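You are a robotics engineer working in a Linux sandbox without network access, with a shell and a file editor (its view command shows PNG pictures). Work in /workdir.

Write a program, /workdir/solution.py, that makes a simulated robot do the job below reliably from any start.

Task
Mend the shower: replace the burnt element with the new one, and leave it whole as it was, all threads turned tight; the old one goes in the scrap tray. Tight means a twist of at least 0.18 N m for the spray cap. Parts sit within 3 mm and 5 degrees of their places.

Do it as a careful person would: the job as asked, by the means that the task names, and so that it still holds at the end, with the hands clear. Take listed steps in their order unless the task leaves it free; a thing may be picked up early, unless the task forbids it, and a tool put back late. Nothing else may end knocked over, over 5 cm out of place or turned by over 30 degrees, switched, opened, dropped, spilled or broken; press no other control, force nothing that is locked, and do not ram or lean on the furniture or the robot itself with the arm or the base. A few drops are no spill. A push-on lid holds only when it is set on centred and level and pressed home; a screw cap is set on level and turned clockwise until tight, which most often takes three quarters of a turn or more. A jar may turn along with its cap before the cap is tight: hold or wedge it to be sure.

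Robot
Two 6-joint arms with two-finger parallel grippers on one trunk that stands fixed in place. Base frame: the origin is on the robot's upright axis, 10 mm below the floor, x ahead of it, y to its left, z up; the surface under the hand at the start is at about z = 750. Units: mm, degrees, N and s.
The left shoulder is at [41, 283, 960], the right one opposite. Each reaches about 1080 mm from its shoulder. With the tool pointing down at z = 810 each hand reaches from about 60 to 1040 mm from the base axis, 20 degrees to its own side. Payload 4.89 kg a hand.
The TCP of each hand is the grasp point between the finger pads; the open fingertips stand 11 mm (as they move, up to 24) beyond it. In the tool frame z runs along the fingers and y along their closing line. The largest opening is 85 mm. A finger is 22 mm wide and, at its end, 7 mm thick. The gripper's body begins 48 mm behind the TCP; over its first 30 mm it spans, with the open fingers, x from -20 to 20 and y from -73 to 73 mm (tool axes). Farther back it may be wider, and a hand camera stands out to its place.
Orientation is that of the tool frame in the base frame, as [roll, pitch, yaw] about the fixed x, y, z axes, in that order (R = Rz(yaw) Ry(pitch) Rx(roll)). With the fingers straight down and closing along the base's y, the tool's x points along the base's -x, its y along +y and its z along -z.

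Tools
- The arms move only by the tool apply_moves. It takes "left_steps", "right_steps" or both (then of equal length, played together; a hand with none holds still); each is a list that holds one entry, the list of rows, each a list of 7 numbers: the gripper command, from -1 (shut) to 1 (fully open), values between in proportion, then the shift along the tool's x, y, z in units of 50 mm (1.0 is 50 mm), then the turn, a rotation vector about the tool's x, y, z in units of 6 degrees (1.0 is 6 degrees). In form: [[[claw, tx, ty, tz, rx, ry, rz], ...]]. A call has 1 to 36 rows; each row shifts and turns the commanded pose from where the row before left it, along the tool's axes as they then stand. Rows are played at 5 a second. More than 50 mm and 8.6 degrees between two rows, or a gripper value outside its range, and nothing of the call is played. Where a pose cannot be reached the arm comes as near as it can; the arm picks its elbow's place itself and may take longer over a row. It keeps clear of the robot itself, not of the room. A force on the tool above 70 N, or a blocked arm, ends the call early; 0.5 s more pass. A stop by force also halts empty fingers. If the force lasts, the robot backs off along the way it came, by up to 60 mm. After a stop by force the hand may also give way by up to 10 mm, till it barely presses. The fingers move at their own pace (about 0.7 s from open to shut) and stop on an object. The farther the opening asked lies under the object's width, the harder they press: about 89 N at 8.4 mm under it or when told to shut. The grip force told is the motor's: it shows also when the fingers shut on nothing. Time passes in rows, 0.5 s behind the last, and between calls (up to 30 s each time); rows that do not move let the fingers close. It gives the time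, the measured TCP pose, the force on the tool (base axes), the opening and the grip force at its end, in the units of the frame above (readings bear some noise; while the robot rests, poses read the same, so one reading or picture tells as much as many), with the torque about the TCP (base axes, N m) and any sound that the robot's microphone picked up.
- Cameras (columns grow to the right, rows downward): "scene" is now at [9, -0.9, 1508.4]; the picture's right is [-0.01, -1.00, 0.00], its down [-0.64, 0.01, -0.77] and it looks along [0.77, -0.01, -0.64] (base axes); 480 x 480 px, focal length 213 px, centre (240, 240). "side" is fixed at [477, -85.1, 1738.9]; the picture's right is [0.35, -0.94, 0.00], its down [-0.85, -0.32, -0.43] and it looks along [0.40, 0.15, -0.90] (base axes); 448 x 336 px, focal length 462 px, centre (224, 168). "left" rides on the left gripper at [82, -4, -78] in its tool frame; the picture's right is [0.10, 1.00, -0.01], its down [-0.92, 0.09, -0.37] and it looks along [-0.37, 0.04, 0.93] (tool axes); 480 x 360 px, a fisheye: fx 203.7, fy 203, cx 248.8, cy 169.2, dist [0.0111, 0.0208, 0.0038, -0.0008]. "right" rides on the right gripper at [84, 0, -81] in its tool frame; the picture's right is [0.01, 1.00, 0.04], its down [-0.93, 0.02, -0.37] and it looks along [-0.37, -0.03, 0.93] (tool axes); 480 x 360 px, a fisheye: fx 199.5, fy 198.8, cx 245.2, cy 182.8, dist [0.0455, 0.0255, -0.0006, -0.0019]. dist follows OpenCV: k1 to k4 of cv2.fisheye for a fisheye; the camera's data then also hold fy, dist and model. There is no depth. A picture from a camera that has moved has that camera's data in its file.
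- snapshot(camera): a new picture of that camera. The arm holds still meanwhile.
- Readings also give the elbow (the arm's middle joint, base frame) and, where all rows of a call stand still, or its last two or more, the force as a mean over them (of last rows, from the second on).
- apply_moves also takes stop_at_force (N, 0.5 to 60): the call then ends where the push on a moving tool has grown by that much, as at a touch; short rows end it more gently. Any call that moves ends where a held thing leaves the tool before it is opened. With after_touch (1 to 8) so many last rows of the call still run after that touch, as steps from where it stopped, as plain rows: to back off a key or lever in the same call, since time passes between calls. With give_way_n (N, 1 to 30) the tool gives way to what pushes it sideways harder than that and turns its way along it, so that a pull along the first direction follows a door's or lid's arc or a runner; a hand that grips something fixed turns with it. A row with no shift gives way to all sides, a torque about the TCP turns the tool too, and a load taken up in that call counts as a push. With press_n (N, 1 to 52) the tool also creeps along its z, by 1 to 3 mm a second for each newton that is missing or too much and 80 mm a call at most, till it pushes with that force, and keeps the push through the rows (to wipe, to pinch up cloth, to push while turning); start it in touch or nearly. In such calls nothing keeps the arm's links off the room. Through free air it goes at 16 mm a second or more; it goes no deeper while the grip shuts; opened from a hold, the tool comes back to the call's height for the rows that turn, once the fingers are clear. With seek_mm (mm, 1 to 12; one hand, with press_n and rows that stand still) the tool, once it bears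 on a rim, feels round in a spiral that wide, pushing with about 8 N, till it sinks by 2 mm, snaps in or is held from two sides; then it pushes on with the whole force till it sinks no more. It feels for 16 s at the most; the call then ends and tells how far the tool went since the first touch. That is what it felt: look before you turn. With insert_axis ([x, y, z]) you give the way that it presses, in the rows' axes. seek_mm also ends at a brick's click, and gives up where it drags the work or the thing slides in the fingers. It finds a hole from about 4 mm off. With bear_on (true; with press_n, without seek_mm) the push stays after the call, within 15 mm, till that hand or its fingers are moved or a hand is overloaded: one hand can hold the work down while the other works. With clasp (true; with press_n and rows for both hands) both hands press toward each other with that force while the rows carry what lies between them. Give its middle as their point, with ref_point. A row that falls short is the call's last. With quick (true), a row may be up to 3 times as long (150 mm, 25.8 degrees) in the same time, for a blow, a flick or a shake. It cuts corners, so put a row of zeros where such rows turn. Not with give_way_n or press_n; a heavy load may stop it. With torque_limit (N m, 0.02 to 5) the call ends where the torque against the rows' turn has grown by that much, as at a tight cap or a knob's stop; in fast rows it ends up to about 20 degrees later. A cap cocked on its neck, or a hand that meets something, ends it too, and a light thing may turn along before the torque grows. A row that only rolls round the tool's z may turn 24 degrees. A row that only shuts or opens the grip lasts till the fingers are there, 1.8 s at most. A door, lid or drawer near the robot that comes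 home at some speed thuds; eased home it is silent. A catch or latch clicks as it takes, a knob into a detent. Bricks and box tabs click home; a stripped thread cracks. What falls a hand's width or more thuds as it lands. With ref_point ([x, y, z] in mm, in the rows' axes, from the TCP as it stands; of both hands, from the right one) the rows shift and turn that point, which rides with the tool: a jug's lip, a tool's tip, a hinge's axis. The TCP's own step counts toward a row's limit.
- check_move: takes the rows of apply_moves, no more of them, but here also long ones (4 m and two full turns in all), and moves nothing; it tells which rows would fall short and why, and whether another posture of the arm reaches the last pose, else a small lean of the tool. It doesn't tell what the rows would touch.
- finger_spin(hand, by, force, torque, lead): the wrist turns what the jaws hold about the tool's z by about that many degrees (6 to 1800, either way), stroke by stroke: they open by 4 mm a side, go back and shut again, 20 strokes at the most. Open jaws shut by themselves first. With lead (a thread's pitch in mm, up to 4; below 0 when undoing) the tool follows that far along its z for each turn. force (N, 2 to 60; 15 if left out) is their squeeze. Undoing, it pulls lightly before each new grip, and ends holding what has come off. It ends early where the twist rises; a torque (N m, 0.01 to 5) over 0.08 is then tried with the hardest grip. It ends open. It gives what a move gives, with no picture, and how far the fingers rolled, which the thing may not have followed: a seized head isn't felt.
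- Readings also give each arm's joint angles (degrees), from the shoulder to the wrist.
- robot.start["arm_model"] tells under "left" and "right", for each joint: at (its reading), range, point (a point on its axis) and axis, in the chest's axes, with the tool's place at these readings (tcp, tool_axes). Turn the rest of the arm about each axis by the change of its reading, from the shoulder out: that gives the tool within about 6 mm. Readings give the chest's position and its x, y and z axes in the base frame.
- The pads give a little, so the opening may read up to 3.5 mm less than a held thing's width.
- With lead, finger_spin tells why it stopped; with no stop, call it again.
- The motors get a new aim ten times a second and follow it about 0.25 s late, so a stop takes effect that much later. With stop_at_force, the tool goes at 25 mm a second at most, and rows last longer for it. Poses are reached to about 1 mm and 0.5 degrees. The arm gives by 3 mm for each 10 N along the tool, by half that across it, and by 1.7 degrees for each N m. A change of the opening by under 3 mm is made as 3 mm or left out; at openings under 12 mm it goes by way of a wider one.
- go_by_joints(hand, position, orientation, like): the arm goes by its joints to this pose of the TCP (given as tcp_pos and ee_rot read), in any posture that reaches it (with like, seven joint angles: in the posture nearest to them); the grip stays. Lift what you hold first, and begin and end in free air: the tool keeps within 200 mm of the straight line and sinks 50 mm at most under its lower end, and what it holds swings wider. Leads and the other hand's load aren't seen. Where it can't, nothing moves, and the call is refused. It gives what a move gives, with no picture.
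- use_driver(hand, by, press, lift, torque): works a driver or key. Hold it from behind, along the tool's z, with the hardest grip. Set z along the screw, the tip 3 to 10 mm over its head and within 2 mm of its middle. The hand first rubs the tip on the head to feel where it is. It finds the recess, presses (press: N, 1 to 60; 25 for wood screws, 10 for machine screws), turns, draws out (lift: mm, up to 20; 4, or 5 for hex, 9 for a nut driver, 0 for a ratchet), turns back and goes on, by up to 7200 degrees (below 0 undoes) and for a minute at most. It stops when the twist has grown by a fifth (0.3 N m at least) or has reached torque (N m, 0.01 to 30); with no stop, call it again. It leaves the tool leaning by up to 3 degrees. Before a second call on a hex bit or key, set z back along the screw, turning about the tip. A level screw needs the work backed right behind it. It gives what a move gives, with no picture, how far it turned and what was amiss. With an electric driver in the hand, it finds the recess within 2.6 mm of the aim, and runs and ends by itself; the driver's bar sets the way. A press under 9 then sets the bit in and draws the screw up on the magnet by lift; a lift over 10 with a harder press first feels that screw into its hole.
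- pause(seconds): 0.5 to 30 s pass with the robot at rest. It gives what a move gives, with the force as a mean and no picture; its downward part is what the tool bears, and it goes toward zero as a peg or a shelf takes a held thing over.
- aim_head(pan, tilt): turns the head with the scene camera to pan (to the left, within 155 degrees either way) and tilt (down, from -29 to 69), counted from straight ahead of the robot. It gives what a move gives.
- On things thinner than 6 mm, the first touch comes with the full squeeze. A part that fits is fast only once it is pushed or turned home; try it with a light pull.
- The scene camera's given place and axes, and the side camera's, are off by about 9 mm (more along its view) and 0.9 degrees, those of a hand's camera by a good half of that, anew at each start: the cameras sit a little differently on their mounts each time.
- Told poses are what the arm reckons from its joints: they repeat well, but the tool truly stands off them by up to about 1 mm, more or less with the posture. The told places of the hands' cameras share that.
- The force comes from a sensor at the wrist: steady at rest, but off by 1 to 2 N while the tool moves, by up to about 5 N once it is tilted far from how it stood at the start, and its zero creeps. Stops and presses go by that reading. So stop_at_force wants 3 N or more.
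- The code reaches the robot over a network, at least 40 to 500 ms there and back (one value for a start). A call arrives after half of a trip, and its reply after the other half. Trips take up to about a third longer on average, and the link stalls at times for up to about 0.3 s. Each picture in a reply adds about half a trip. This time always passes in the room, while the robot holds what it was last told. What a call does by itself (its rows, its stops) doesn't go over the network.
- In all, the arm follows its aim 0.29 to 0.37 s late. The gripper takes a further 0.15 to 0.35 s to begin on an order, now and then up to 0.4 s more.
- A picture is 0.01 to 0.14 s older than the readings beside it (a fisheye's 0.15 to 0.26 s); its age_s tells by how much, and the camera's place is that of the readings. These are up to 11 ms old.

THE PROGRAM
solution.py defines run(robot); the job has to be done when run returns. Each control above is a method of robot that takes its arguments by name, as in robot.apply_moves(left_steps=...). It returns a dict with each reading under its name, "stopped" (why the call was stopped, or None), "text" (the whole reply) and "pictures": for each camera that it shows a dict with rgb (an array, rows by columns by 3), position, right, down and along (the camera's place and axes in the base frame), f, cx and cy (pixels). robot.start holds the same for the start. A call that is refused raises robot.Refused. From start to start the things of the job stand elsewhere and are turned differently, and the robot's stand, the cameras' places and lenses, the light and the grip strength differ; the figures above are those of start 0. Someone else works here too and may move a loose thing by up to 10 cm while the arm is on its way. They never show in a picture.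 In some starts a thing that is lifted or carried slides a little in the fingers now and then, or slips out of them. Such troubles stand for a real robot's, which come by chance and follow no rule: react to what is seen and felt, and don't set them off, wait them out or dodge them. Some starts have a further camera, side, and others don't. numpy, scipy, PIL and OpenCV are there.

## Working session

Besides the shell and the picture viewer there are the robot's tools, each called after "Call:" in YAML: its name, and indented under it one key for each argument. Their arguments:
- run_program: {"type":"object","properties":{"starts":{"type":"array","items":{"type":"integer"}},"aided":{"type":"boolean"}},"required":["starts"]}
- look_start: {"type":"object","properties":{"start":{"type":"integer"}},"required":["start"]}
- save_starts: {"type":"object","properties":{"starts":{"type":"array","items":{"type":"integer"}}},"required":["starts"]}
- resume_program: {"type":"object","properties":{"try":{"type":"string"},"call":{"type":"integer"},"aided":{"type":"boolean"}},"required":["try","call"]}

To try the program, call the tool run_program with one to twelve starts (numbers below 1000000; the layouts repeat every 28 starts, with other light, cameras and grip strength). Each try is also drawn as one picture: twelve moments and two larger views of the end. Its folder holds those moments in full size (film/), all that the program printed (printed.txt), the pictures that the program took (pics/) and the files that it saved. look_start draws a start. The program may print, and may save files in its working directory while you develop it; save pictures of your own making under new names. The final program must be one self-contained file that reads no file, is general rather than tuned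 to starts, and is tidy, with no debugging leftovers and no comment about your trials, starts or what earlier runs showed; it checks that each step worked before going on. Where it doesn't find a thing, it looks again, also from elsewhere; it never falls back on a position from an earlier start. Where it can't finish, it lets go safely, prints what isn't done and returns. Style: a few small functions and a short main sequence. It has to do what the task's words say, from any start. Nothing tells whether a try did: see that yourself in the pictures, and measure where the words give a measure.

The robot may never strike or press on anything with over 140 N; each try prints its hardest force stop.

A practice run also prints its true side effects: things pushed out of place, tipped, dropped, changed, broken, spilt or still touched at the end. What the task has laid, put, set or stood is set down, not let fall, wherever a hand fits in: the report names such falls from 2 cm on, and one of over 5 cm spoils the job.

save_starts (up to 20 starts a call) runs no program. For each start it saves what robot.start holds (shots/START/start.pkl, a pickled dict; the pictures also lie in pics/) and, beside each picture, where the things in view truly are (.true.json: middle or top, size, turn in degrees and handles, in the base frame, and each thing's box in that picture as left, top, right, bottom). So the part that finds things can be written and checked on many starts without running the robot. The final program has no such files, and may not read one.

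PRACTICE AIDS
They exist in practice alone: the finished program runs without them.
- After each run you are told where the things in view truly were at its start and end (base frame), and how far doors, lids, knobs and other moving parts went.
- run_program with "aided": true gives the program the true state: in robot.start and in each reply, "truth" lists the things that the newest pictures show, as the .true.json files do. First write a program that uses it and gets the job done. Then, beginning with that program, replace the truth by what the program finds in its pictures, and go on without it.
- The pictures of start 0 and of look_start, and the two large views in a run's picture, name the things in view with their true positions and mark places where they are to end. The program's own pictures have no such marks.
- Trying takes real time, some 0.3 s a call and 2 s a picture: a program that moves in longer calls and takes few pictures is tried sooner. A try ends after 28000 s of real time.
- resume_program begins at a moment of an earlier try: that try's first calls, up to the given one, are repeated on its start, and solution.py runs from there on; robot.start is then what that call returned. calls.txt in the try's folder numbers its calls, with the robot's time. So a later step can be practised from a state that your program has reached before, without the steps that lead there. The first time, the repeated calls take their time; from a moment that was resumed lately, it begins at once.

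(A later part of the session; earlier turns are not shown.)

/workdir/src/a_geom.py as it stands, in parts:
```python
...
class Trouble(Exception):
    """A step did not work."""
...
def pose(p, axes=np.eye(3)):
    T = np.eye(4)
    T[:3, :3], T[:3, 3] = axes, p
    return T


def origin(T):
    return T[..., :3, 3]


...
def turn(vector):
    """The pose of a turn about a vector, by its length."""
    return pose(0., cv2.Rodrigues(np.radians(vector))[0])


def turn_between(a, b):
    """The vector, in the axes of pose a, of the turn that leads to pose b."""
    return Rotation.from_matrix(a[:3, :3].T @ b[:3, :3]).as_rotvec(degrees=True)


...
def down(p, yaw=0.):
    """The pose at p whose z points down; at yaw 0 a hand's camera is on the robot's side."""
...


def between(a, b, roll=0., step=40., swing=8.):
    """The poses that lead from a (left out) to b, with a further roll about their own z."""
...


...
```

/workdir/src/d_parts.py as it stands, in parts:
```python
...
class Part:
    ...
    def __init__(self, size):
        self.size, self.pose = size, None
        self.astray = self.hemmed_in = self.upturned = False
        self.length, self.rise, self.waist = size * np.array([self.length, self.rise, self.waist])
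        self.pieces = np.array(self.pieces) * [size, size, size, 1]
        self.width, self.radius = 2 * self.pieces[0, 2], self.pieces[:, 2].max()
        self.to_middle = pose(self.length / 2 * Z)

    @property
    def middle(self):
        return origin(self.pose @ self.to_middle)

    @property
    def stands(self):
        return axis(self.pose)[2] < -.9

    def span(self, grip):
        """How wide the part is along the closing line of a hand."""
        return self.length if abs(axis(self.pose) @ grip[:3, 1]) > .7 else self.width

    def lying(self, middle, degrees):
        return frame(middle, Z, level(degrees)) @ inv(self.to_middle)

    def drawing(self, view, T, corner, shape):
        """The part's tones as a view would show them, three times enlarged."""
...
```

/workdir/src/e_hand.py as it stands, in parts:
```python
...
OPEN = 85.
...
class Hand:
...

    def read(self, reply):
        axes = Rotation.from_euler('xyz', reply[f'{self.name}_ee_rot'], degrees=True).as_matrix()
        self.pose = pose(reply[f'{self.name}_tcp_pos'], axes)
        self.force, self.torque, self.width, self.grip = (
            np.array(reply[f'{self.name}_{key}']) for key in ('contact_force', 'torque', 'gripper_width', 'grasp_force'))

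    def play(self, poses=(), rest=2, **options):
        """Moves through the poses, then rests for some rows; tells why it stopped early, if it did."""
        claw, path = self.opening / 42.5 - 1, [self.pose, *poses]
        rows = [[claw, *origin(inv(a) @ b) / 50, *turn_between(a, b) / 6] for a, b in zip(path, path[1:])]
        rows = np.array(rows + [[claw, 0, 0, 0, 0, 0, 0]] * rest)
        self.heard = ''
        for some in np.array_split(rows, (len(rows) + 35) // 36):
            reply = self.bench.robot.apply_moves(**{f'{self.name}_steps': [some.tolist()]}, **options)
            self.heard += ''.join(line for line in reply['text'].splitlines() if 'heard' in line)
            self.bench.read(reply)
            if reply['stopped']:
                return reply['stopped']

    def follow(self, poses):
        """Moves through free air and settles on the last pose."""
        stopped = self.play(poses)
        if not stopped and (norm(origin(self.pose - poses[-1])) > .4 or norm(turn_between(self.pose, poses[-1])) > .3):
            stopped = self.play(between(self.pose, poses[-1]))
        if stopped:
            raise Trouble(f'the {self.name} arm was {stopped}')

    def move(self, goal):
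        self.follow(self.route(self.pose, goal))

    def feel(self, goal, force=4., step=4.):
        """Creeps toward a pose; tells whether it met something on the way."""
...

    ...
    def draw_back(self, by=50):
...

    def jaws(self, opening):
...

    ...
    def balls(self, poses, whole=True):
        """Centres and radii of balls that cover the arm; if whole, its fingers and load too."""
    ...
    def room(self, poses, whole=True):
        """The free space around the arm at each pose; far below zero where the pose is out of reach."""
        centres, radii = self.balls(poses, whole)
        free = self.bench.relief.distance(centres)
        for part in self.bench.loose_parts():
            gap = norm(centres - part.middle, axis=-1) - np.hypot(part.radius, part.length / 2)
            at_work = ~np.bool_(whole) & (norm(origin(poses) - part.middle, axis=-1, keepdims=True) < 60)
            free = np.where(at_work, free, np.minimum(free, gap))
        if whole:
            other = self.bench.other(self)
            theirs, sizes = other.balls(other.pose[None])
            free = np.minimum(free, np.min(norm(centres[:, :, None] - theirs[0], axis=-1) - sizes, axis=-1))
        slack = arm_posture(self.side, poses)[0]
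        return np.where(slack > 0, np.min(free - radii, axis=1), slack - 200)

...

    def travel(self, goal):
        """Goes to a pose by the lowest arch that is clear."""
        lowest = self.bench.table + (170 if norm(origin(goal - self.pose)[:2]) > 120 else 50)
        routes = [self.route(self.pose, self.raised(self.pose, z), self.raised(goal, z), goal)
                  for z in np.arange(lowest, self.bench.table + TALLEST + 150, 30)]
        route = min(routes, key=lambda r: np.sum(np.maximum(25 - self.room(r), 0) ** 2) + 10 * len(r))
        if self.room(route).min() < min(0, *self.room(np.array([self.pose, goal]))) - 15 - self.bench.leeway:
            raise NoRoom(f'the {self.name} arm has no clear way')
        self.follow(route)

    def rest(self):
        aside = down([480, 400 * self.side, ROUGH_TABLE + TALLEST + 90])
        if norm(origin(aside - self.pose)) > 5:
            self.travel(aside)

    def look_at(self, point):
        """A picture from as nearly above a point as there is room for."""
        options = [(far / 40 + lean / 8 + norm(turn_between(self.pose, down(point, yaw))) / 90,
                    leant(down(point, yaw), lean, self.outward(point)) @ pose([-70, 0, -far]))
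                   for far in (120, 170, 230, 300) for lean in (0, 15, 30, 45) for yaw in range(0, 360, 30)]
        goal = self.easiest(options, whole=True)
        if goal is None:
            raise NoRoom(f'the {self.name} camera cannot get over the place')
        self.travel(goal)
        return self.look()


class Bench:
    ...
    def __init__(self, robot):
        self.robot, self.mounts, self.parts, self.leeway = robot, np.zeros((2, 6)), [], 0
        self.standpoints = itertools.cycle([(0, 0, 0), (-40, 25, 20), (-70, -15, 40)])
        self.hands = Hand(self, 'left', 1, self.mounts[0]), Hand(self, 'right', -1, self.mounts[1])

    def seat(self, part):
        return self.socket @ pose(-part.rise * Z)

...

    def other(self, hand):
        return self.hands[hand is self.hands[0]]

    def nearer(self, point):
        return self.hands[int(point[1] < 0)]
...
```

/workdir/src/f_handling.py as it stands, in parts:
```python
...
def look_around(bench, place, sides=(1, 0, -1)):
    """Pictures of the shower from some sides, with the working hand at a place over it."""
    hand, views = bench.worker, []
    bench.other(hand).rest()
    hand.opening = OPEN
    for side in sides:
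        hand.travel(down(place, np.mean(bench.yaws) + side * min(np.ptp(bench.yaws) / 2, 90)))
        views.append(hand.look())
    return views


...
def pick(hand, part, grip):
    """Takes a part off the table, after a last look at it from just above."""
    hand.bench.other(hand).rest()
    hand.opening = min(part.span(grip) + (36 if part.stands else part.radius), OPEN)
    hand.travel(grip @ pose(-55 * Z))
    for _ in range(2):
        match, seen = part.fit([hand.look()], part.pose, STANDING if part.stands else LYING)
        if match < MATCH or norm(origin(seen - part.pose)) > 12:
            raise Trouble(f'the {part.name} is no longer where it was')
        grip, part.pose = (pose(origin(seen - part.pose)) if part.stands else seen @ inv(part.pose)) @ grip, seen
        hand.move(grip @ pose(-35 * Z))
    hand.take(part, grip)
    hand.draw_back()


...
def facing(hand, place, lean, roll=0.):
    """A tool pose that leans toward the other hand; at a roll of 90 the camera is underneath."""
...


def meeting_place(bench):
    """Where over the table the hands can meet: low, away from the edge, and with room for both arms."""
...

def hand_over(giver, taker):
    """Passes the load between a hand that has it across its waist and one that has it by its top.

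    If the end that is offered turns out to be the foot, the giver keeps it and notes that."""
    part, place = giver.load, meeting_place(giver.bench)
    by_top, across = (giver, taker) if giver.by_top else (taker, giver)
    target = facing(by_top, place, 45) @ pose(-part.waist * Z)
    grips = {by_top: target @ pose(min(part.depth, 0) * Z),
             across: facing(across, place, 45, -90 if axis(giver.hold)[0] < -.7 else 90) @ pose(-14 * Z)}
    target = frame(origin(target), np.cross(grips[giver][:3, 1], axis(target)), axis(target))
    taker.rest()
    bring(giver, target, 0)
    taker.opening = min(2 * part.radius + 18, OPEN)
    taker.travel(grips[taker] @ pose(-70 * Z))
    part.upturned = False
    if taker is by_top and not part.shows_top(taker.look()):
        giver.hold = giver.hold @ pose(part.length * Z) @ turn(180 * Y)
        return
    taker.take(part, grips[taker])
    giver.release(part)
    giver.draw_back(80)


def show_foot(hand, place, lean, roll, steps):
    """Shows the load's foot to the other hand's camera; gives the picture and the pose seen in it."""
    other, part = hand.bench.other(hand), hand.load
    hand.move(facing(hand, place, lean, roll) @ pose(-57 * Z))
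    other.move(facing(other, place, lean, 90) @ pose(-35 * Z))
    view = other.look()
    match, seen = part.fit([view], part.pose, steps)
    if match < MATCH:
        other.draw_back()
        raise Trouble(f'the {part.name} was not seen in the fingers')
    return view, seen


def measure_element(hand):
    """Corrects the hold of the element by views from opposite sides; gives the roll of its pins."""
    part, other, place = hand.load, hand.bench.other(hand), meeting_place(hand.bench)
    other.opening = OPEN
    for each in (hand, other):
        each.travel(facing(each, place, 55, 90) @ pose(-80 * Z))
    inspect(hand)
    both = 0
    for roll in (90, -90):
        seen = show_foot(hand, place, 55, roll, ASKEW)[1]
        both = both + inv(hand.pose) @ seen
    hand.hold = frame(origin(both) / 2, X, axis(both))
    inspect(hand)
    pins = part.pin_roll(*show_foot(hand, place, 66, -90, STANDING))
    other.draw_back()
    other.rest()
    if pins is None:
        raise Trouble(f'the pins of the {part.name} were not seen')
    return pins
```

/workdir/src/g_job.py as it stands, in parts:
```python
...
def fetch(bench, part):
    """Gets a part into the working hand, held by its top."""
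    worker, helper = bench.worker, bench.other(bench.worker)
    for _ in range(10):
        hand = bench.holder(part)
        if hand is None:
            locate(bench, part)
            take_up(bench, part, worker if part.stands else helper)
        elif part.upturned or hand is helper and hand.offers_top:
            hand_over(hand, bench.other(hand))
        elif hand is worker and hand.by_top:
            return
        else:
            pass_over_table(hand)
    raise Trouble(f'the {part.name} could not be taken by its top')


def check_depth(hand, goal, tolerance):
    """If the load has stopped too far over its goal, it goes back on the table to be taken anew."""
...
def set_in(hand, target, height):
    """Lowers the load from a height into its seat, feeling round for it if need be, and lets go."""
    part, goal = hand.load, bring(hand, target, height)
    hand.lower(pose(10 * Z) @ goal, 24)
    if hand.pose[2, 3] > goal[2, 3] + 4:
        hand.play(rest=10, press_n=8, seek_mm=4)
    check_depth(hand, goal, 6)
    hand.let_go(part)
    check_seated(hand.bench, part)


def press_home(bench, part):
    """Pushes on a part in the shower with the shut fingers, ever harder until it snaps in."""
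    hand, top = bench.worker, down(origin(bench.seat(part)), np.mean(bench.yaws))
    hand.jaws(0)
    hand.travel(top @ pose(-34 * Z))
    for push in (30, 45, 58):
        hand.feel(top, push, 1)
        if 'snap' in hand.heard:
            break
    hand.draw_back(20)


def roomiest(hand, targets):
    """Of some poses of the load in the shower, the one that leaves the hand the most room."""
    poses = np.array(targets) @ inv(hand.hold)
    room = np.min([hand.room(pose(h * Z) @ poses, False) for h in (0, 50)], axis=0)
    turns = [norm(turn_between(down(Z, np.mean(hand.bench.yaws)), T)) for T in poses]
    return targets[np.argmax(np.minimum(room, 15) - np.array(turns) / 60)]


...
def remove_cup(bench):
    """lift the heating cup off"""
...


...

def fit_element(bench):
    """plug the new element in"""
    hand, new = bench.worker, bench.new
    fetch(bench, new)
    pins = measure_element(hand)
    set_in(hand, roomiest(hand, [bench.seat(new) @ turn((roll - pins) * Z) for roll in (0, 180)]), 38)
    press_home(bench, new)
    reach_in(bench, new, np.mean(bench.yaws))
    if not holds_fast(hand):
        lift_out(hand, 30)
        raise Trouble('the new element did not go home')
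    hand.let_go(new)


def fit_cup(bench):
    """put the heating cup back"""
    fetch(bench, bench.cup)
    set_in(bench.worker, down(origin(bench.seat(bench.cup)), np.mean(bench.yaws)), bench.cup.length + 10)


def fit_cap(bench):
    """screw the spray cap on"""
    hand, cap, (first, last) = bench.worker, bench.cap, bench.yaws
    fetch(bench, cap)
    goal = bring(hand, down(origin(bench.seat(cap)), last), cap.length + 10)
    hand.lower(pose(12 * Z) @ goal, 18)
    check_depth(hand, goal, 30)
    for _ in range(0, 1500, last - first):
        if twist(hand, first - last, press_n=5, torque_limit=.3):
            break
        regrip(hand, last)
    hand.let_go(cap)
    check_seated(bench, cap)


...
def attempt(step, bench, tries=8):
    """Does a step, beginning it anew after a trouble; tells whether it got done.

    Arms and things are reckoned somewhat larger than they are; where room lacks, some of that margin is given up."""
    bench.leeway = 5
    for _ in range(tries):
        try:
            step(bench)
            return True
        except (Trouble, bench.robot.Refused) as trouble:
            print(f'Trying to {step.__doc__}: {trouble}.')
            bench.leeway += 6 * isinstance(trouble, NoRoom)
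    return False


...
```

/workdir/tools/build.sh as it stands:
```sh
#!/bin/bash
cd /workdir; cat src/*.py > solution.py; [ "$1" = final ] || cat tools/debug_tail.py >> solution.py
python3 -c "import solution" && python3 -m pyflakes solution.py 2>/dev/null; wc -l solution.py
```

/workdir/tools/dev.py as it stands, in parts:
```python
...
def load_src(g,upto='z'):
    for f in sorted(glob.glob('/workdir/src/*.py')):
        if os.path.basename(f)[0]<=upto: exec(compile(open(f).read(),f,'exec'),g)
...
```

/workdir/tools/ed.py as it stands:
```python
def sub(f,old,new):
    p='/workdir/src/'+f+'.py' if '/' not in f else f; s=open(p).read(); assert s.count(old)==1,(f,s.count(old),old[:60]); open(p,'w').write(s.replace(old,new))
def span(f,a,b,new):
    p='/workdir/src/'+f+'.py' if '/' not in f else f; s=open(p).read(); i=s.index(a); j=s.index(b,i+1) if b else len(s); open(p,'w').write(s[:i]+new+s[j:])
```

```bash
cd /workdir && cp -r src src_v4 && cat > /tmp/e.py <<'E'
import sys,re,glob; sys.path.insert(0,'tools')
from ed import *
# hand
sub('e_hand',"""        self.heard = ''
        for some in np.array_split(rows, (len(rows) + 35) // 36):
            reply = self.bench.robot.apply_moves(**{f'{self.name}_steps': [some.tolist()]}, **options)
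            self.heard += ''.join(line for line in reply['text'].splitlines() if 'heard' in line)
""","""        for some in np.array_split(rows, (len(rows) + 35) // 36):
            reply = self.bench.robot.apply_moves(**{f'{self.name}_steps': [some.tolist()]}, **options)
""")
span('e_hand',"    def follow(","    def move(",'''    def follow(self, poses):
        """Moves through free air and settles on the last pose."""
        goal, stopped = poses[-1], self.play(poses)
        short = norm(origin(self.pose - goal))
        if not stopped and short < 45 and (short > .4 or norm(turn_between(self.pose, goal)) > .3):
            stopped = self.play(between(self.pose, goal))
        if stopped or short >= 45:
            raise Trouble(f'the {self.name} arm was {stopped or "unable to go on"}')

''')
sub('e_hand','''    def read(self, reply):
        axes = Rotation.from_euler('xyz', reply[f'{self.name}_ee_rot'], degrees=True).as_matrix()
        self.pose = pose(reply[f'{self.name}_tcp_pos'], axes)
        self.force, self.torque, self.width, self.grip = (
            np.array(reply[f'{self.name}_{key}']) for key in ('contact_force', 'torque', 'gripper_width', 'grasp_force'))
''','''    @property
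    def other(self):
        return self.bench.hands[self.side > 0]

    def read(self, reply):
        place, angles, self.torque, self.width, self.grip = (
            reply[f'{self.name}_{key}'] for key in ('tcp_pos', 'ee_rot', 'torque', 'gripper_width', 'grasp_force'))
        self.pose = pose(place, Rotation.from_euler('xyz', angles, degrees=True).as_matrix())
''')
sub('e_hand','''    def travel(self, goal):
        """Goes to a pose by the lowest arch that is clear."""
''','''    def travel(self, goal, alone=True):
        """Goes to a pose by the lowest arch that is clear; if it works alone, the other arm makes way first."""
        if alone:
            self.other.rest()
''')
sub('e_hand',"            self.travel(aside)","            self.travel(aside, alone=False)")
sub('e_hand','''as there is room for."""
''','''as there is room for."""
        self.other.rest()
''')
sub('e_hand','''            other = self.bench.other(self)
            theirs, sizes = other.balls(other.pose[None])
''','''            theirs, sizes = self.other.balls(self.other.pose[None])
''')
sub('e_hand','''    def other(self, hand):
        return self.hands[hand is self.hands[0]]

''','')
sub('e_hand',"        self.robot, self.mounts, self.parts, self.leeway = robot, np.zeros((2, 6)), [], 0","        self.robot, self.mounts, self.parts, self.leeway, self.heard = robot, np.zeros((2, 6)), [], 0, ''")
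sub('e_hand','''    def seat(self, part):''','''    @property
    def plugged(self):
        """Whether an element is fast in the socket, which snaps as it takes and pops as it lets go."""
        return self.heard.rfind('snap') > self.heard.rfind('pop')

    def seat(self, part):''')
sub('e_hand','''    def read(self, reply):
        for hand in self.hands:
            hand.read(reply)
''','''    def read(self, reply):
        self.heard += ''.join(line for line in reply['text'].splitlines() if 'heard' in line)
        for hand in self.hands:
            hand.read(reply)
''')
# handling
sub('f_handling',"""    bench.other(hand).rest()
    hand.opening = OPEN""","    hand.opening = OPEN")
sub('f_handling',"""        bench.other(hand).rest()
        view =""","        view =")
sub('f_handling',"    hand.bench.other(hand).rest()\n","")
sub('f_handling',"    taker.rest()\n","")
sub('f_handling',"taker.travel(grips[taker] @ pose(-70 * Z))","taker.travel(grips[taker] @ pose(-70 * Z), alone=False)")
sub('f_handling',"each.travel(facing(each, place, 55, 90) @ pose(-80 * Z))","each.travel(facing(each, place, 55, 90) @ pose(-80 * Z), alone=False)")
sub('f_handling',"""    other.draw_back()
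    other.rest()
""","    other.draw_back()\n")
sub('f_handling',"def hand_over(giver, taker):","def hand_over(giver):")
sub('f_handling',"    part, place = giver.load, meeting_place(giver.bench)","    part, taker, place = giver.load, giver.other, meeting_place(giver.bench)")
# job
sub('g_job',"    bench.other(hand).rest()\n","")
sub('g_job',"hand_over(hand, bench.other(hand))","hand_over(hand)")
sub('g_job',"""    if hand.pose[2, 3] > goal[2, 3] + 4:
        hand.play(rest=10, press_n=8, seek_mm=4)
    check_depth(hand, goal, 6)""","""    if hand.pose[2, 3] > goal[2, 3] + 3.5:
        hand.play(rest=10, press_n=8, seek_mm=4)
        check_depth(hand, goal, 3.5)""")
span('g_job',"def press_home(","def roomiest(",'''def press_home(bench, part):
    """Pushes on an element in the socket with the shut fingers, ever harder until it has snapped in."""
    hand, top = bench.worker, down(origin(bench.seat(part)), np.mean(bench.yaws))
    hand.jaws(0)
    hand.travel(top @ pose(-34 * Z))
    touched = hand.feel(top @ pose(-14 * Z), step=1.2)
    for push in (20, 40, 58) if touched else ():
        hand.feel(top @ pose(16 * Z), push, 1.3)
        if bench.plugged:
            break
    hand.draw_back(20)


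''')
span('g_job',"def fit_element(","def fit_cap(",'''def fit_element(bench):
    """plug the new element in"""
    hand, new = bench.worker, bench.new
    fetch(bench, new)
    hand.jaws(0)
    pins = measure_element(hand)
    set_in(hand, roomiest(hand, [bench.seat(new) @ turn((roll - pins) * Z) for roll in (0, 180)]), 38)
    press_home(bench, new)
    if not bench.plugged:
        raise Trouble('the new element did not go home')


def fit_cup(bench):
    """put the heating cup back"""
    if not bench.plugged:
        remove_cup(bench)
        fit_element(bench)
    fetch(bench, bench.cup)
    set_in(bench.worker, down(origin(bench.seat(bench.cup)), np.mean(bench.yaws)), bench.cup.length + 10)
    if not bench.plugged:
        raise Trouble('the new element came loose under the cup')


''')
sub('g_job',"except (Trouble, bench.robot.Refused) as trouble:","except Exception as trouble:")
for f in glob.glob('src/*.py'):
    s=open(f).read()
    s=re.sub(r'(hand\.)?bench\.other\(([a-z.]+)\)',r'\2.other',s); open(f,'w').write(s)
E
python3 /tmp/e.py; grep -n 'other\b' src/[e-g]*.py | cut -c1-150; grep -n '\.force' src/*.py
```

```text
src/e_hand.py:28:    def other(self):
src/e_hand.py:113:        """Whether the load's top stands out between the fingers, free for the other hand."""
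src/e_hand.py:140:            theirs, sizes = self.other.balls(self.other.pose[None])
src/e_hand.py:170:        """Goes to a pose by the lowest arch that is clear; if it works alone, the other arm makes way first."""
src/e_hand.py:172:            self.other.rest()
src/e_hand.py:188:        self.other.rest()
src/f_handling.py:10:    """Pictures of the whole table from both hands, taken high above it and each time from other places."""
src/f_handling.py:176:    """Leaves the load where the other hand can take it with ease."""
src/f_handling.py:183:    """A tool pose that leans toward the other hand; at a roll of 90 the camera is underneath."""
src/f_handling.py:205:    part, taker, place = giver.load, giver.other, meeting_place(giver.bench)
src/f_handling.py:224:    """Shows the load's foot to the other hand's camera; gives the picture and the pose seen in it."""
src/f_handling.py:225:    other, part = hand.other, hand.load
src/f_handling.py:227:    other.move(facing(other, place, lean, 90) @ pose(-35 * Z))
src/f_handling.py:228:    view = other.look()
src/f_handling.py:231:        other.draw_back()
src/f_handling.py:238:    part, other, place = hand.load, hand.other, meeting_place(hand.bench)
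src/f_handling.py:239:    other.opening = OPEN
src/f_handling.py:240:    for each in (hand, other):
src/f_handling.py:250:    other.draw_back()
src/g_job.py:95:    for hand, slant in (first, .1), (first.other, 1), (first, 1):
src/g_job.py:104:    worker, helper = bench.worker, bench.worker.other
```

```bash
cd /workdir && python3 - <<'E'
import sys; sys.path.insert(0,'tools')
from ed import *
sub('g_job',"(20, 40, 58)","(20, 38, 55)")
sub('g_job',"""    fetch(bench, new)
    hand.jaws(0)
""","""    fetch(bench, new)
    hand.jaws(0)
    bench.heard = ''
""")
E
cat > tools/sm.sh <<'E'
#!/bin/bash
# per-run summary: sounds after the old element is out, final torque, troubles
cd /workdir; for f in runs/$1*/log.txt; do echo -n "$(echo $f | sed -E 's/.*start([0-9]+).*/\1/'): $(grep -E '^[0-9]+ t[0-9]+ (fit_|tighten|stand).*heard.*(snap|pop)' $f | sed -E "s/^[^{]*(\{'[a-z_]+': ([0-9]+))?.*heard: ([a-z, ]+).*/\3@\2/" | tr '\n' ',') seek$(grep -c seek_mm $f) Tz$(grep 'tighten_cap/twist' $f | tail -1 | sed -E 's/.*Tz ([-0-9.]+).*/\1/'); "; done; echo
grep -E '!!|TROUBLE|Error' runs/$1*/log.txt | sed -E 's/runs.[0-9]+_start//; s/.log.txt//; s/ +/ /g; s/\[ /[/g' | uniq -c | sed -E 's/^ +1 //' | grep -v SLID | cut -c1-170
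E
tools/build.sh
```

```text
1614 solution.py
```

Call:
run_program:
  starts: [43,47,50,54,55,56,57,58,59,60,61,62]
  aided: true

```text
start 43: the program ran to its end; ended at 807 s after 328 calls; force stops 0; side effects: none; picture: runs/024_start43/film.png
truly, at the start (base frame, mm): new element middle [765.0, -324.0, 757.0], turned -124.0 degrees; spray cap middle [830.0, -20.0, 842.0], turned -7.0 degrees; scrap top [869.0, 273.0, 749.0], turned -104.0 degrees; wooden block middle [763.0, -242.0, 773.0], turned 138.0 degrees
truly, at the end (base frame, mm): new element middle [830.0, -20.0, 831.0], turned 84.0 degrees; spray cap middle [830.0, -20.0, 842.0], turned 90.0 degrees; burnt element middle [872.0, 268.0, 761.0], turned 114.0 degrees; scrap top [869.0, 273.0, 749.0], turned -104.0 degrees
The shower is mended.
calls 328 real 545 s cpu 31 s

start 47: the program ran to its end; ended at 699 s after 289 calls; force stops 0; side effects: none; picture: runs/024_start47/film.png
truly, at the start (base frame, mm): new element middle [730.0, -275.0, 745.0], turned -96.0 degrees; spray cap middle [841.0, -122.0, 832.0], turned 56.0 degrees; scrap top [870.0, 167.0, 738.0], turned -84.0 degrees; hand soap bottle middle [661.0, 96.0, 861.0], turned 25.0 degrees; scrap tray middle [870.0, 167.0, 750.0], turned -84.0 degrees; citric acid beaker middle [681.0, -51.0, 779.0], turned -130.0 degrees; wooden block middle [840.0, -378.0, 757.0], turned -88.0 degrees
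truly, at the end (base frame, mm): heating cup middle [841.0, -124.0, 827.0], turned -98.0 degrees; new element middle [841.0, -122.0, 820.0], turned 82.0 degrees; spray cap middle [841.0, -122.0, 831.0], turned -24.0 degrees; burnt element middle [859.0, 151.0, 750.0], turned -17.0 degrees; scrap top [871.0, 168.0, 738.0], turned -84.0 degrees
The shower is mended.
calls 289 real 477 s cpu 30 s

start 50: the program ran to its end; ended at 471 s after 211 calls; force stops 0; side effects: none; picture: runs/024_start50/film.png
truly, at the start (base frame, mm): new element middle [731.0, -201.0, 757.0], turned 155.0 degrees; spray cap middle [832.0, -25.0, 853.0], turned -91.0 degrees; scrap top [850.0, 220.0, 747.0], turned -78.0 degrees; cotton pad pack middle [692.0, 20.0, 836.0], turned 81.0 degrees
truly, at the end (base frame, mm): heating cup middle [751.0, -440.0, 773.0], turned 148.0 degrees; new element middle [731.0, -201.0, 757.0], turned 155.0 degrees; spray cap middle [600.0, -350.0, 776.0], turned -30.0 degrees; burnt element middle [624.0, 186.0, 757.0], turned -91.0 degrees; scrap top [850.0, 220.0, 747.0], turned -78.0 degrees; citric acid beaker middle [746.0, 455.0, 789.0], turned 91.0 degrees
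Trying to pull the burnt element out and lay it in the scrap tray: the burnt element is no longer where it was.
Trying to pull the burnt element out and lay it in the scrap tray: the burnt element is no longer where it was.
Trying to pull the burnt element out and lay it in the scrap tray: the burnt element is no longer where it was.
Trying to pull the burnt element out and lay it in the scrap tray: the burnt element is no longer where it was.
Trying to pull the burnt element out and lay it in the scrap tray: the burnt element is no longer where it was.
Trying to pull the burnt element out and lay it in the scrap tray: the burnt element is no longer where it was.
Trying to pull the burnt element out and lay it in the scrap tray: the burnt element is no longer where it was.
Trying to pull the burnt element out and lay it in the scrap tray: the burnt element is no longer where it was.
Not done: pull the burnt element out and lay it in the scrap tray, find the socket's holes, plug the new element in, put the heating cup back, screw the spray cap on, turn the spray cap tight
calls 211 real 313 s cpu 27 s

start 54: the program ran to its end; ended at 784 s after 316 calls; force stops 1, the hardest at 510 N; side effects: none; picture: runs/024_start54/film.png
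truly, at the start (base frame, mm): new element middle [791.0, -49.0, 756.0], turned 19.0 degrees; spray cap middle [839.0, 151.0, 843.0], turned 13.0 degrees; scrap top [758.0, 397.0, 748.0], turned -68.0 degrees; dish soap bottle middle [511.0, 404.0, 842.0], turned -166.0 degrees; scrap tray middle [758.0, 397.0, 758.0], turned -68.0 degrees; glued pipe middle [703.0, 153.0, 799.0], turned -148.0 degrees; hair cream tub middle [720.0, 659.0, 820.0], turned -94.0 degrees
truly, at the end (base frame, mm): new element middle [839.0, 151.0, 831.0], turned -76.0 degrees; spray cap middle [839.0, 151.0, 842.0], turned -161.0 degrees; burnt element middle [768.0, 394.0, 760.0], turned -147.0 degrees; scrap top [758.0, 397.0, 748.0], turned -68.0 degrees; dish soap bottle middle [511.0, 404.0, 842.0], turned -166.0 degrees
Trying to screw the spray cap on: the spray cap is no longer where it was.
The shower is mended.
calls 316 real 509 s cpu 32 s

start 55: the program ran to its end; ended at 918 s after 359 calls; force stops 0; side effects: none; picture: runs/024_start55/film.png
truly, at the start (base frame, mm): new element middle [816.0, -355.0, 742.0], turned 102.0 degrees; spray cap middle [827.0, -102.0, 829.0], turned 147.0 degrees; scrap top [862.0, 185.0, 735.0], turned -76.0 degrees; spray bottle middle [676.0, -4.0, 866.0], turned -146.0 degrees; dish soap bottle middle [646.0, -198.0, 828.0], turned 32.0 degrees; cotton pad pack middle [821.0, 446.0, 823.0], turned 27.0 degrees
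truly, at the end (base frame, mm): new element middle [827.0, -102.0, 816.0], turned 84.0 degrees; spray cap middle [827.0, -102.0, 827.0], turned 1.0 degrees; burnt element middle [864.0, 187.0, 747.0], turned 89.0 degrees; scrap top [862.0, 185.0, 735.0], turned -76.0 degrees; dish soap bottle middle [646.0, -198.0, 828.0], turned 32.0 degrees
Trying to put the heating cup back: the heating cup is no longer where it was.
The shower is mended.
calls 359 real 586 s cpu 32 s

start 56: the program ran to its end; ended at 812 s after 329 calls; force stops 0; side effects: none; picture: runs/024_start56/film.png
truly, at the start (base frame, mm): new element middle [808.0, -132.0, 762.0], turned -13.0 degrees; spray cap middle [856.0, 72.0, 856.0], turned -61.0 degrees; scrap top [847.0, 329.0, 754.0], turned -89.0 degrees; hand soap bottle middle [586.0, 345.0, 877.0], turned 178.0 degrees; hand torch middle [651.0, 218.0, 833.0], turned -32.0 degrees; citric acid beaker middle [666.0, -12.0, 795.0], turned -134.0 degrees; wooden block middle [882.0, -241.0, 760.0], turned -134.0 degrees; scrap tray middle [847.0, 329.0, 765.0], turned -89.0 degrees
truly, at the end (base frame, mm): new element middle [856.0, 72.0, 844.0], turned -85.0 degrees; spray cap middle [856.0, 72.0, 856.0], turned 42.0 degrees; burnt element middle [855.0, 325.0, 767.0], turned 9.0 degrees; scrap top [847.0, 329.0, 754.0], turned -89.0 degrees; hand soap bottle middle [586.0, 345.0, 877.0], turned 178.0 degrees; hand torch middle [651.0, 218.0, 833.0], turned -32.0 degrees
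Trying to put the heating cup back: the heating cup did not go down into its seat.
The shower is mended.
calls 329 real 527 s cpu 30 s

start 57: the program ran to its end; ended at 891 s after 401 calls; force stops 0; side effects: none; picture: runs/024_start57/film.png
truly, at the start (base frame, mm): new element middle [919.0, -381.0, 749.0], turned -87.0 degrees; spray cap middle [850.0, -167.0, 837.0], turned 74.0 degrees; scrap top [909.0, 98.0, 741.0], turned -99.0 degrees; wooden block middle [768.0, -427.0, 747.0], turned -48.0 degrees; hand soap bottle middle [684.0, -198.0, 864.0], turned 52.0 degrees; scrap tray middle [909.0, 98.0, 752.0], turned -99.0 degrees
truly, at the end (base frame, mm): new element middle [850.0, -167.0, 824.0], turned -97.0 degrees; spray cap middle [850.0, -167.0, 835.0], turned -68.0 degrees; burnt element middle [917.0, 99.0, 753.0], turned 71.0 degrees; scrap top [910.0, 98.0, 741.0], turned -99.0 degrees; hand soap bottle middle [684.0, -198.0, 864.0], turned 52.0 degrees
Trying to plug the new element in: the new element slipped out of the fingers.
Trying to plug the new element in: the new element slipped out of the fingers.
The shower is mended.
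calls 401 real 606 s cpu 37 s

start 58: the program ran to its end; ended at 812 s after 334 calls; force stops 0; side effects: none; picture: runs/024_start58/film.png
truly, at the start (base frame, mm): new element middle [761.0, -207.0, 749.0], turned -154.0 degrees; spray cap middle [851.0, -123.0, 846.0], turned 25.0 degrees; scrap top [802.0, 157.0, 740.0], turned -88.0 degrees; dish soap bottle middle [682.0, -345.0, 833.0], turned 67.0 degrees; wooden block middle [913.0, -422.0, 746.0], turned -30.0 degrees
truly, at the end (base frame, mm): heating cup middle [851.0, -125.0, 841.0], turned -83.0 degrees; new element middle [851.0, -123.0, 833.0], turned 97.0 degrees; spray cap middle [851.0, -123.0, 845.0], turned -38.0 degrees; burnt element middle [808.0, 155.0, 753.0], turned 69.0 degrees; scrap top [802.0, 157.0, 740.0], turned -88.0 degrees; dish soap bottle middle [682.0, -345.0, 833.0], turned 67.0 degrees
Trying to pull the burnt element out and lay it in the scrap tray: the burnt element slipped out of the fingers.
Trying to screw the spray cap on: the spray cap is no longer where it was.
The shower is mended.
calls 334 real 535 s cpu 31 s

start 59: the program ran to its end; ended at 715 s after 292 calls; force stops 0; side effects: none; picture: runs/024_start59/film.png
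truly, at the start (base frame, mm): new element middle [782.0, -307.0, 759.0], turned 8.0 degrees; spray cap middle [852.0, 10.0, 851.0], turned -96.0 degrees; scrap top [870.0, 285.0, 751.0], turned -106.0 degrees; wooden block middle [803.0, -177.0, 772.0], turned -127.0 degrees
truly, at the end (base frame, mm): new element middle [852.0, 10.0, 839.0], turned -97.0 degrees; spray cap middle [852.0, 10.0, 851.0], turned -8.0 degrees; burnt element middle [874.0, 279.0, 764.0], turned 71.0 degrees; scrap top [870.0, 285.0, 751.0], turned -106.0 degrees
The shower is mended.
calls 292 real 474 s cpu 29 s

start 60: the program ran to its end; ended at 919 s after 371 calls; force stops 0; side effects: none; picture: runs/024_start60/film.png
truly, at the start (base frame, mm): new element middle [814.0, -219.0, 744.0], turned -162.0 degrees; spray cap middle [851.0, 36.0, 829.0], turned -87.0 degrees; scrap top [813.0, 313.0, 737.0], turned -89.0 degrees; cotton pad pack middle [676.0, 64.0, 825.0], turned 145.0 degrees; hand soap bottle middle [665.0, -311.0, 860.0], turned -98.0 degrees; hair cream tub middle [681.0, -99.0, 808.0], turned 177.0 degrees; scrap tray middle [813.0, 313.0, 748.0], turned -89.0 degrees
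truly, at the end (base frame, mm): new element middle [851.0, 36.0, 818.0], turned -89.0 degrees; spray cap middle [851.0, 36.0, 829.0], turned -57.0 degrees; burnt element middle [812.0, 311.0, 748.0], turned 69.0 degrees; scrap top [813.0, 313.0, 737.0], turned -89.0 degrees; hand soap bottle middle [665.0, -311.0, 860.0], turned -98.0 degrees
Trying to plug the new element in: the new element slipped out of the fingers.
Trying to plug the new element in: the new element slipped out of the fingers.
The shower is mended.
calls 371 real 592 s cpu 37 s

start 61: the program ran to its end; ended at 720 s after 289 calls; force stops 0; side effects: none; picture: runs/024_start61/film.png
truly, at the start (base frame, mm): new element middle [890.0, -272.0, 742.0], turned 174.0 degrees; spray cap middle [816.0, 52.0, 827.0], turned 1.0 degrees; scrap top [802.0, 333.0, 735.0], turned -99.0 degrees; hand soap bottle middle [696.0, -99.0, 858.0], turned -15.0 degrees; glued pipe middle [775.0, -263.0, 786.0], turned -86.0 degrees; scrap tray middle [802.0, 333.0, 745.0], turned -99.0 degrees
truly, at the end (base frame, mm): new element middle [816.0, 52.0, 816.0], turned -86.0 degrees; spray cap middle [816.0, 52.0, 826.0], turned 119.0 degrees; burnt element middle [805.0, 331.0, 746.0], turned 70.0 degrees; scrap top [802.0, 333.0, 735.0], turned -99.0 degrees
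The shower is mended.
calls 289 real 485 s cpu 28 s

start 62: the program ran to its end; ended at 641 s after 288 calls; force stops 0; side effects: none; picture: runs/024_start62/film.png
truly, at the start (base frame, mm): new element middle [737.0, -210.0, 746.0], turned -76.0 degrees; spray cap middle [849.0, -148.0, 834.0], turned 45.0 degrees; scrap top [902.0, 110.0, 738.0], turned -94.0 degrees; hair cream tub middle [684.0, 187.0, 809.0], turned 177.0 degrees; tallow tub middle [805.0, 401.0, 829.0], turned 103.0 degrees
truly, at the end (base frame, mm): heating cup middle [850.0, -148.0, 830.0], turned -105.0 degrees; new element middle [849.0, -148.0, 822.0], turned 77.0 degrees; spray cap middle [849.0, -148.0, 833.0], turned 59.0 degrees; burnt element middle [893.0, 109.0, 750.0], turned 128.0 degrees; scrap top [901.0, 110.0, 738.0], turned -94.0 degrees; hair cream tub middle [684.0, 187.0, 809.0], turned 177.0 degrees; tallow tub middle [805.0, 401.0, 829.0], turned 103.0 degrees
The shower is mended.
calls 288 real 447 s cpu 29 s
```

```bash
cd /workdir && tools/sm.sh 024 | cut -c1-900 | head -40; n=$(grep 'passed its limit' runs/024_start54/log.txt | cut -d' ' -f1); grep -E "^($((n-3))|$((n-2))|$((n-1))|$n|$((n+1))|$((n+2))) " runs/024_start54/log.txt | sed -E 's/ +/ /g' | cut -c1-330
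```

```text
43: snap@20, seek0 Tz0.71; 47: snap@8, seek2 Tz0.8; 50:  seek0 Tz; 54: snap@20, seek0 Tz0.5; 55: snap@20, seek0 Tz0.53; 56: snap@20, seek2 Tz0.47; 57: snap@20, seek0 Tz0.85; 58: snap@38, seek1 Tz0.82; 59: snap@38, seek0 Tz0.83; 60: snap@8, seek2 Tz0.54; 61: snap@20, seek0 Tz0.79; 62: snap@20, seek0 Tz0.57; 
      8 50:TROUBLE scrap_burnt/take_up/pick the burnt element is no longer where it was
54: !! MOVED spray cap base [630. 40. 774.] 0 -> [640. 132. 774.] 0 at 251 fit_cap/fetch/take_up/pick/travel
54:TROUBLE fit_cap/fetch/take_up/pick the spray cap is no longer where it was
55: !! MOVED heating cup base [691. -559. 757.] 0 -> [623. -501. 757.] 0 at 268 fit_cup/fetch/take_up/pick/travel
55:TROUBLE fit_cup/fetch/take_up/pick the heating cup is no longer where it was
56:TROUBLE fit_cup/set_in/check_depth the heating cup did not go down into its seat
57:TROUBLE fit_element/fetch/pass_over_table/set_down/bring/travel/read the new element slipped out of the fingers
57:TROUBLE fit_element/measure_element/show_foot/move/read the new element slipped out of the fingers
58:TROUBLE scrap_burnt/take_up/take_out/lift_out/feel/read the burnt element slipped out of the fingers
58: !! MOVED spray cap base [630. -50. 768.] 0 -> [636. 11. 768.] 0 at 262 fit_cap/fetch/take_up/pick/travel
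58:TROUBLE fit_cap/fetch/take_up/pick the spray cap is no longer where it was
60:TROUBLE fit_element/fetch/pass_over_table/set_down/bring/travel/read the new element slipped out of the fingers
60:TROUBLE fit_element/fetch/hand_over/bring/travel/read the new element slipped out of the fingers
276 t656 fit_cap/lower/feel L 14 {'stop_at_force': 4.0} [838.2 151.2 873. ] [179.8 0. -60.2] F [ 0.5 -0.5 0.1] Tz 0.02 w 51.5 g 17.4 
277 t659 fit_cap/lower/feel L 21 {'stop_at_force': 4.0} [838.2 151.2 867.1] [179.8 0. -60.2] F [ 0.9 -0.3 1.2] Tz 0.02 w 51.5 g 16.8 STOP row 9 (left hand): the force on the tool changed by as much as was asked; the commanded pose now lies on the row's line, as far along as th 
278 t667 fit_cap/twist L 35 {'press_n': 5, 'torque_limit': 0.3} [839.2 151. 867. ] [179.9 0.5 60.2] F [-0.7 -1.4 3.9] Tz 0.05 w 51.5 g 16.8 
279 t668 fit_cap/regrip/release/jaws L 3 [841.2 139.3 843.5] [-177.4 3.7 58.5] F [-9.3 4.4 13.2] Tz 0.13 w 72.0 g 11.3 STOP row 1 (left hand): the force on the tool passed its limit at 510 N (the readings are from after the stop); the commanded pose is now the me 
280 t677 fit_cap/regrip/move L 33 [839.7 147.8 861.3] [179.8 -0.9 -60.1] F [ 0.6 -0.2 0.1] Tz -0.01 w 68.8 g 0.0 
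281 t679 fit_cap/regrip/move L 3 [838.6 150.8 867.4] [-179.9 0.1 -60.1] F [ 0.6 -0.4 0.1] Tz -0.01 w 68.8 g 0.1 
```

```bash
cd /workdir && n=$(grep -n -m1 TROUBLE runs/024_start50/log.txt | cut -d: -f1); sed -n "$((n-16)),$((n))p" runs/024_start50/log.txt | sed -E 's/ +/ /g' | cut -c1-220
```

```text
141 t347 scrap_burnt/locate/look_for/look_at/rest/travel R 3 [ 480. -400.4 1124.7] [179.8 -0.2 179.9] F [ 0.1 0. -0.3] Tz -0.03 w 40.7 g 0.2 
142 t351 scrap_burnt/locate/look_for/look_at/travel L 18 [699.3 189.7 878.2] [179.9 0.1 179.9] F [0.6 0.4 0.5] Tz 0.01 w 85.3 g 0.1 
143 t353 scrap_burnt/locate/look_for/look_at/travel L 3 [700.3 189.5 877.2] [179.9 0.1 179.9] F [0.3 0.5 0.5] Tz -0.01 w 85.3 g 0.1 
144 scrap_burnt/locate/look_for/look_at SNAP left heating c [751, -440, 773] y148 t0; new eleme [731, -201, 757] y155 t92; spray cap [600, -350, 776] y-30 t0; burnt ele [624, 186, 757] y-91 t92
 > fit burnt element 0.82 mid [613.7 186.3 757.3] ax[-88.5 -1.5 0. ] d [0. 0.7 1.2] [1.5 0. 0. ]
 > fit burnt element 0.87 mid [624.3 186.5 757.3] ax[88.7 1.3 0. ] d [ 0. -0.9 9.3] [1.3 0. 0. ]
 > fit burnt element 0.57 mid [609.9 186.6 773.7] ax[ 0. 0. -90.] d [5.1 0.9 0. ] [0. 0. 0.]
 > find burnt element 0.87 mid [624.3 186.5 757.3] ax[88.7 1.3 0. ]
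145 t361 scrap_burnt/take_up/pick/travel L 35 [624.5 185.9 826. ] [179.6 0.2 1.6] F [0.2 0.5 0.5] Tz 0.01 w 37.9 g 0.0 
146 t362 scrap_burnt/take_up/pick/travel L 3 [625.8 186.7 825.1] [-179.9 0.1 1.6] F [-0.3 0.3 0.5] Tz 0.01 w 37.9 g 0.0 
147 scrap_burnt/take_up/pick SNAP left heating c [751, -440, 773] y148 t0; new eleme [731, -201, 757] y155 t92; spray cap [600, -350, 776] y-30 t0; burnt ele [624, 186, 757] y-91 t92
 > fit burnt element 0.65 mid [626.7 186.1 757.3] ax[88.9 1.1 0. ] d [0. 0.5 2.4] [-0.2 0. 0. ]
148 t364 scrap_burnt/take_up/pick/move L 3 [627.8 186.6 805.6] [-179.9 0.1 1.1] F [0.4 0. 0.5] Tz 0.03 w 37.9 g 0.1 
149 t365 scrap_burnt/take_up/pick/move L 3 [627.8 185.4 805.7] [-179.9 0.1 1.1] F [0. 0.1 0.1] Tz 0.03 w 37.9 g 0.1 
150 scrap_burnt/take_up/pick SNAP left heating c [751, -440, 773] y148 t0; new eleme [731, -201, 757] y155 t92; spray cap [600, -350, 776] y-30 t0; burnt ele [624, 186, 757] y-91 t92
 > fit burnt element 0.48 mid [627. 186.1 757.3] ax[88.7 1.3 0. ] d [ 0. -0.1 0.3] [0.2 0. 0. ]
TROUBLE scrap_burnt/take_up/pick the burnt element is no longer where it was
```

```bash
cd /workdir && python3 - <<'E'
import pickle,numpy as np
np.set_printoptions(suppress=True,precision=3,linewidth=150)
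s,c=pickle.load(open('runs/024_start54/calls.pkl','rb'))
for n in range(275,287):
    r=c[n-1][2]
    if c[n-1][0]!='snapshot': print(n,r['time_s'],r['left_joint angles'],r['left_tcp_pos'],r['left_contact_force'],r['left_gripper_width'],r['left_grasp_force'])
print(np.array(c[278][1]['left_steps'][0])); print(np.array(c[277][1]['left_steps'][0])[[0,1,-3,-1]])
print('\n'.join(l for l in c[278][2]['text'].splitlines() if not l.startswith(('right','chest','head'))))
print([l for l in c[277][2]['text'].splitlines() if not l.startswith(('right','chest','head','left_'))])
E
sed -n '277,281p' runs/024_start54/calls.txt | cut -c1-300; grep free_yaws runs/024_start54/log.txt; ls runs/024_start54/film
```

```text
275 652.4 [9.8, 50.3, 0.0, 49.2, 99.4, 90.3, 130.0] [838.9, 150.8, 925.3] [1.2, -0.1, 0.1] 51.5 17.1
276 656.2 [9.6, 52.1, 0.0, 53.4, 105.4, 89.9, 129.5] [838.2, 151.2, 873.0] [0.5, -0.5, 0.1] 51.5 17.4
277 658.7 [9.7, 52.4, 0.0, 53.8, 106.1, 89.9, 129.5] [838.2, 151.2, 867.1] [0.9, -0.3, 1.2] 51.5 16.8
278 666.7 [9.5, 52.5, 0.0, 53.8, 106.2, 89.5, -110.2] [839.2, 151.0, 867.0] [-0.7, -1.4, 3.9] 51.5 16.8
279 668.4 [9.8, 56.6, 0.0, 48.5, 101.4, 87.6, -111.9] [841.2, 139.3, 843.5] [-9.3, 4.4, 13.2] 72.0 11.3
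280 677.2 [9.7, 52.6, 0.0, 54.5, 107.6, 89.2, 129.6] [839.7, 147.8, 861.3] [0.6, -0.2, 0.1] 68.8 0.0
281 678.7 [9.7, 52.4, 0.0, 53.9, 106.3, 90.1, 129.6] [838.6, 150.8, 867.4] [0.6, -0.4, 0.1] 68.8 0.1
282 680.7 [9.7, 52.4, 0.0, 53.9, 106.3, 90.2, 129.6] [838.9, 151.0, 867.5] [0.9, 0.3, 0.5] 51.5 17.6
283 688.6 [9.7, 52.6, 0.0, 53.6, 106.1, 89.9, -110.2] [838.9, 151.1, 865.5] [0.5, 0.2, 3.9] 51.5 18.4
284 690.6 [9.7, 52.8, 0.0, 53.9, 106.4, 89.9, -110.2] [839.0, 151.2, 862.8] [0.5, -0.6, 0.2] 68.8 0.1
285 697.9 [9.6, 52.4, 0.0, 54.1, 106.6, 89.7, 129.6] [838.7, 150.9, 866.0] [0.3, -0.3, 0.1] 68.8 0.1
286 699.4 [9.7, 52.5, 0.0, 53.9, 106.3, 90.2, 129.7] [838.5, 151.7, 865.8] [0.6, -0.1, 0.5] 68.8 0.1
[[0.607 0.    0.    0.    0.    0.    0.   ]
 [0.607 0.    0.    0.    0.    0.    0.   ]
 [0.607 0.    0.    0.    0.    0.    0.   ]]
[[ 0.113 -0.001 -0.001  0.001 -0.    -0.004  1.212]
 [ 0.113 -0.001 -0.001  0.001  0.    -0.004  1.212]
 [ 0.113 -0.001 -0.001  0.001  0.    -0.004  1.212]
 [ 0.113  0.     0.     0.     0.     0.     0.   ]]
time_s: 668.4
left_tcp_pos: [841.2, 139.3, 843.5]
left_ee_rot: [-177.4, 3.7, 58.5]
left_contact_force: [-9.3, 4.4, 13.2]
left_mean force: [18.49, -8.7, -30.24]
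left_torque: [0.44, 0.3, 0.13]
left_gripper_width: 72.0
left_grasp_force: 11.3
left_joint angles: [9.8, 56.6, 0.0, 48.5, 101.4, 87.6, -111.9]
left_elbow: [408.1, 353.1, 1193.9]
left joints allow a turn about the tool's z of: [60.0, -280.0]
stops so far: 1, the hardest at 510 N
stopped in row 1 (left hand): the force on the tool passed its limit at 510 N (the readings are from after the stop); the commanded pose is now the measured one
['time_s: 666.7', "left joints allow a turn about the tool's z of: [60.0, -280.0]"]
277 658.7 s apply_moves
278 666.7 s apply_moves
279 668.4 s apply_moves
280 677.2 s apply_moves
281 678.7 s apply_moves
   > free_yaws (np.int64(-120), np.int64(120))
00_0s.png
01_22s.png
02_60s.png
03_90s.png
04_131s.png
05_177s.png
06_254s.png
07_325s.png
08_403s.png
09_501s.png
10_698s.png
11_784s.png
```

```bash
cd /workdir && cp solution.py /tmp/sol_024.py && cat > solution.py <<'E'
import numpy as np
def show(r):
    print(r['time_s'], r['left_tcp_pos'], r['left_ee_rot'], r['left_contact_force'], r['left_torque'], r['left_gripper_width'], r['left_grasp_force'], (r['stopped'] or '')[:90])
def tr(r):
    t=r['truth']; t=t.get('things',[]) if isinstance(t,dict) else t
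    print([(x['name'],x['centre'],x['yaw'],x['tilt']) for x in t if x['name'] in('spray cap','heating cup') or 'shower' in x['name']])
def run(robot):
    show(robot.start)
    r=robot.apply_moves(left_steps=[[[0.607,0,0,0,0,0,0]]*3]); show(r)
    tr(robot.snapshot(camera='left')); robot.snapshot(camera='scene')
E
```

```text
(no output)
```

Call:
resume_program:
  try: "024_start54"
  call: 278
  aided: true

```text
start 54: the program ran to its end; ended at 669 s after 3 calls; force stops 1, the hardest at 510 N; side effects: es cap is still touched; picture: runs/025_start54/film.png
truly, at the start (base frame, mm): new element middle [791.0, -49.0, 756.0], turned 19.0 degrees; spray cap middle [839.0, 151.0, 843.0], turned 13.0 degrees; scrap top [758.0, 397.0, 748.0], turned -68.0 degrees; hand soap bottle middle [485.0, 490.0, 872.0], turned 142.0 degrees; scrap tray middle [758.0, 397.0, 758.0], turned -68.0 degrees; citric acid beaker middle [569.0, 628.0, 789.0], turned -85.0 degrees
truly, at the end (base frame, mm): new element middle [839.0, 151.0, 831.0], turned -76.0 degrees; spray cap middle [839.0, 151.0, 848.0], turned 130.0 degrees; burnt element middle [768.0, 394.0, 760.0], turned -147.0 degrees; scrap top [758.0, 397.0, 748.0], turned -68.0 degrees; leaflet middle [1113.0, 209.0, 886.0], turned -78.0 degrees; scrap tray middle [758.0, 397.0, 758.0], turned -68.0 degrees; wooden block middle [973.0, -107.0, 754.0], turned -95.0 degrees; hand torch middle [1165.0, -113.0, 828.0], turned -164.0 degrees
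666.7 [839.1, 150.9, 866.8] [179.9, 0.5, 60.2] [-0.7, -1.4, 3.9] [-0.1, 0.21, 0.05] 51.5 17.1 
668.4 [841.2, 139.3, 843.5] [-177.4, 3.7, 58.5] [-9.3, 4.4, 13.2] [0.44, 0.3, 0.13] 72.0 11.2 stopped in row 1 (left hand): the force on the tool passed its limit at 510 N (the reading
[('spray cap', [839.0, 151.0, 848.0], 130.0, 0)]
```

```bash
cd /workdir && ls runs/025_start54/pics runs/025_start54/film | head -30; cat > solution.py <<'E'
import numpy as np
def show(r):
    print(r['time_s'], r['left_tcp_pos'], r['left_ee_rot'], r['left_contact_force'], r['left_torque'], r['left_gripper_width'], r['left_grasp_force'], (r['stopped'] or '')[:90])
def tr(r):
    t=r['truth']; t=t.get('things',[]) if isinstance(t,dict) else t
    print([(x['name'],x['centre'],x['yaw'],x['tilt']) for x in t if x['name'] in('spray cap','heating cup') or 'shower' in x['name']])
def run(robot):
    tr(robot.snapshot(camera='left'))
    for claw in (.113,.113,.3,.4,.607):
        show(robot.apply_moves(left_steps=[[[claw,0,0,0,0,0,0]]*3]))
    tr(robot.snapshot(camera='left'))
E
```

```text
runs/025_start54/film:
00_0s.png
01_22s.png
02_55s.png
03_83s.png
04_119s.png
05_165s.png
06_227s.png
07_288s.png
08_363s.png
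09_449s.png
10_592s.png
11_669s.png

runs/025_start54/pics:
326_left.json
326_left.png
327_scene.json
327_scene.png
```

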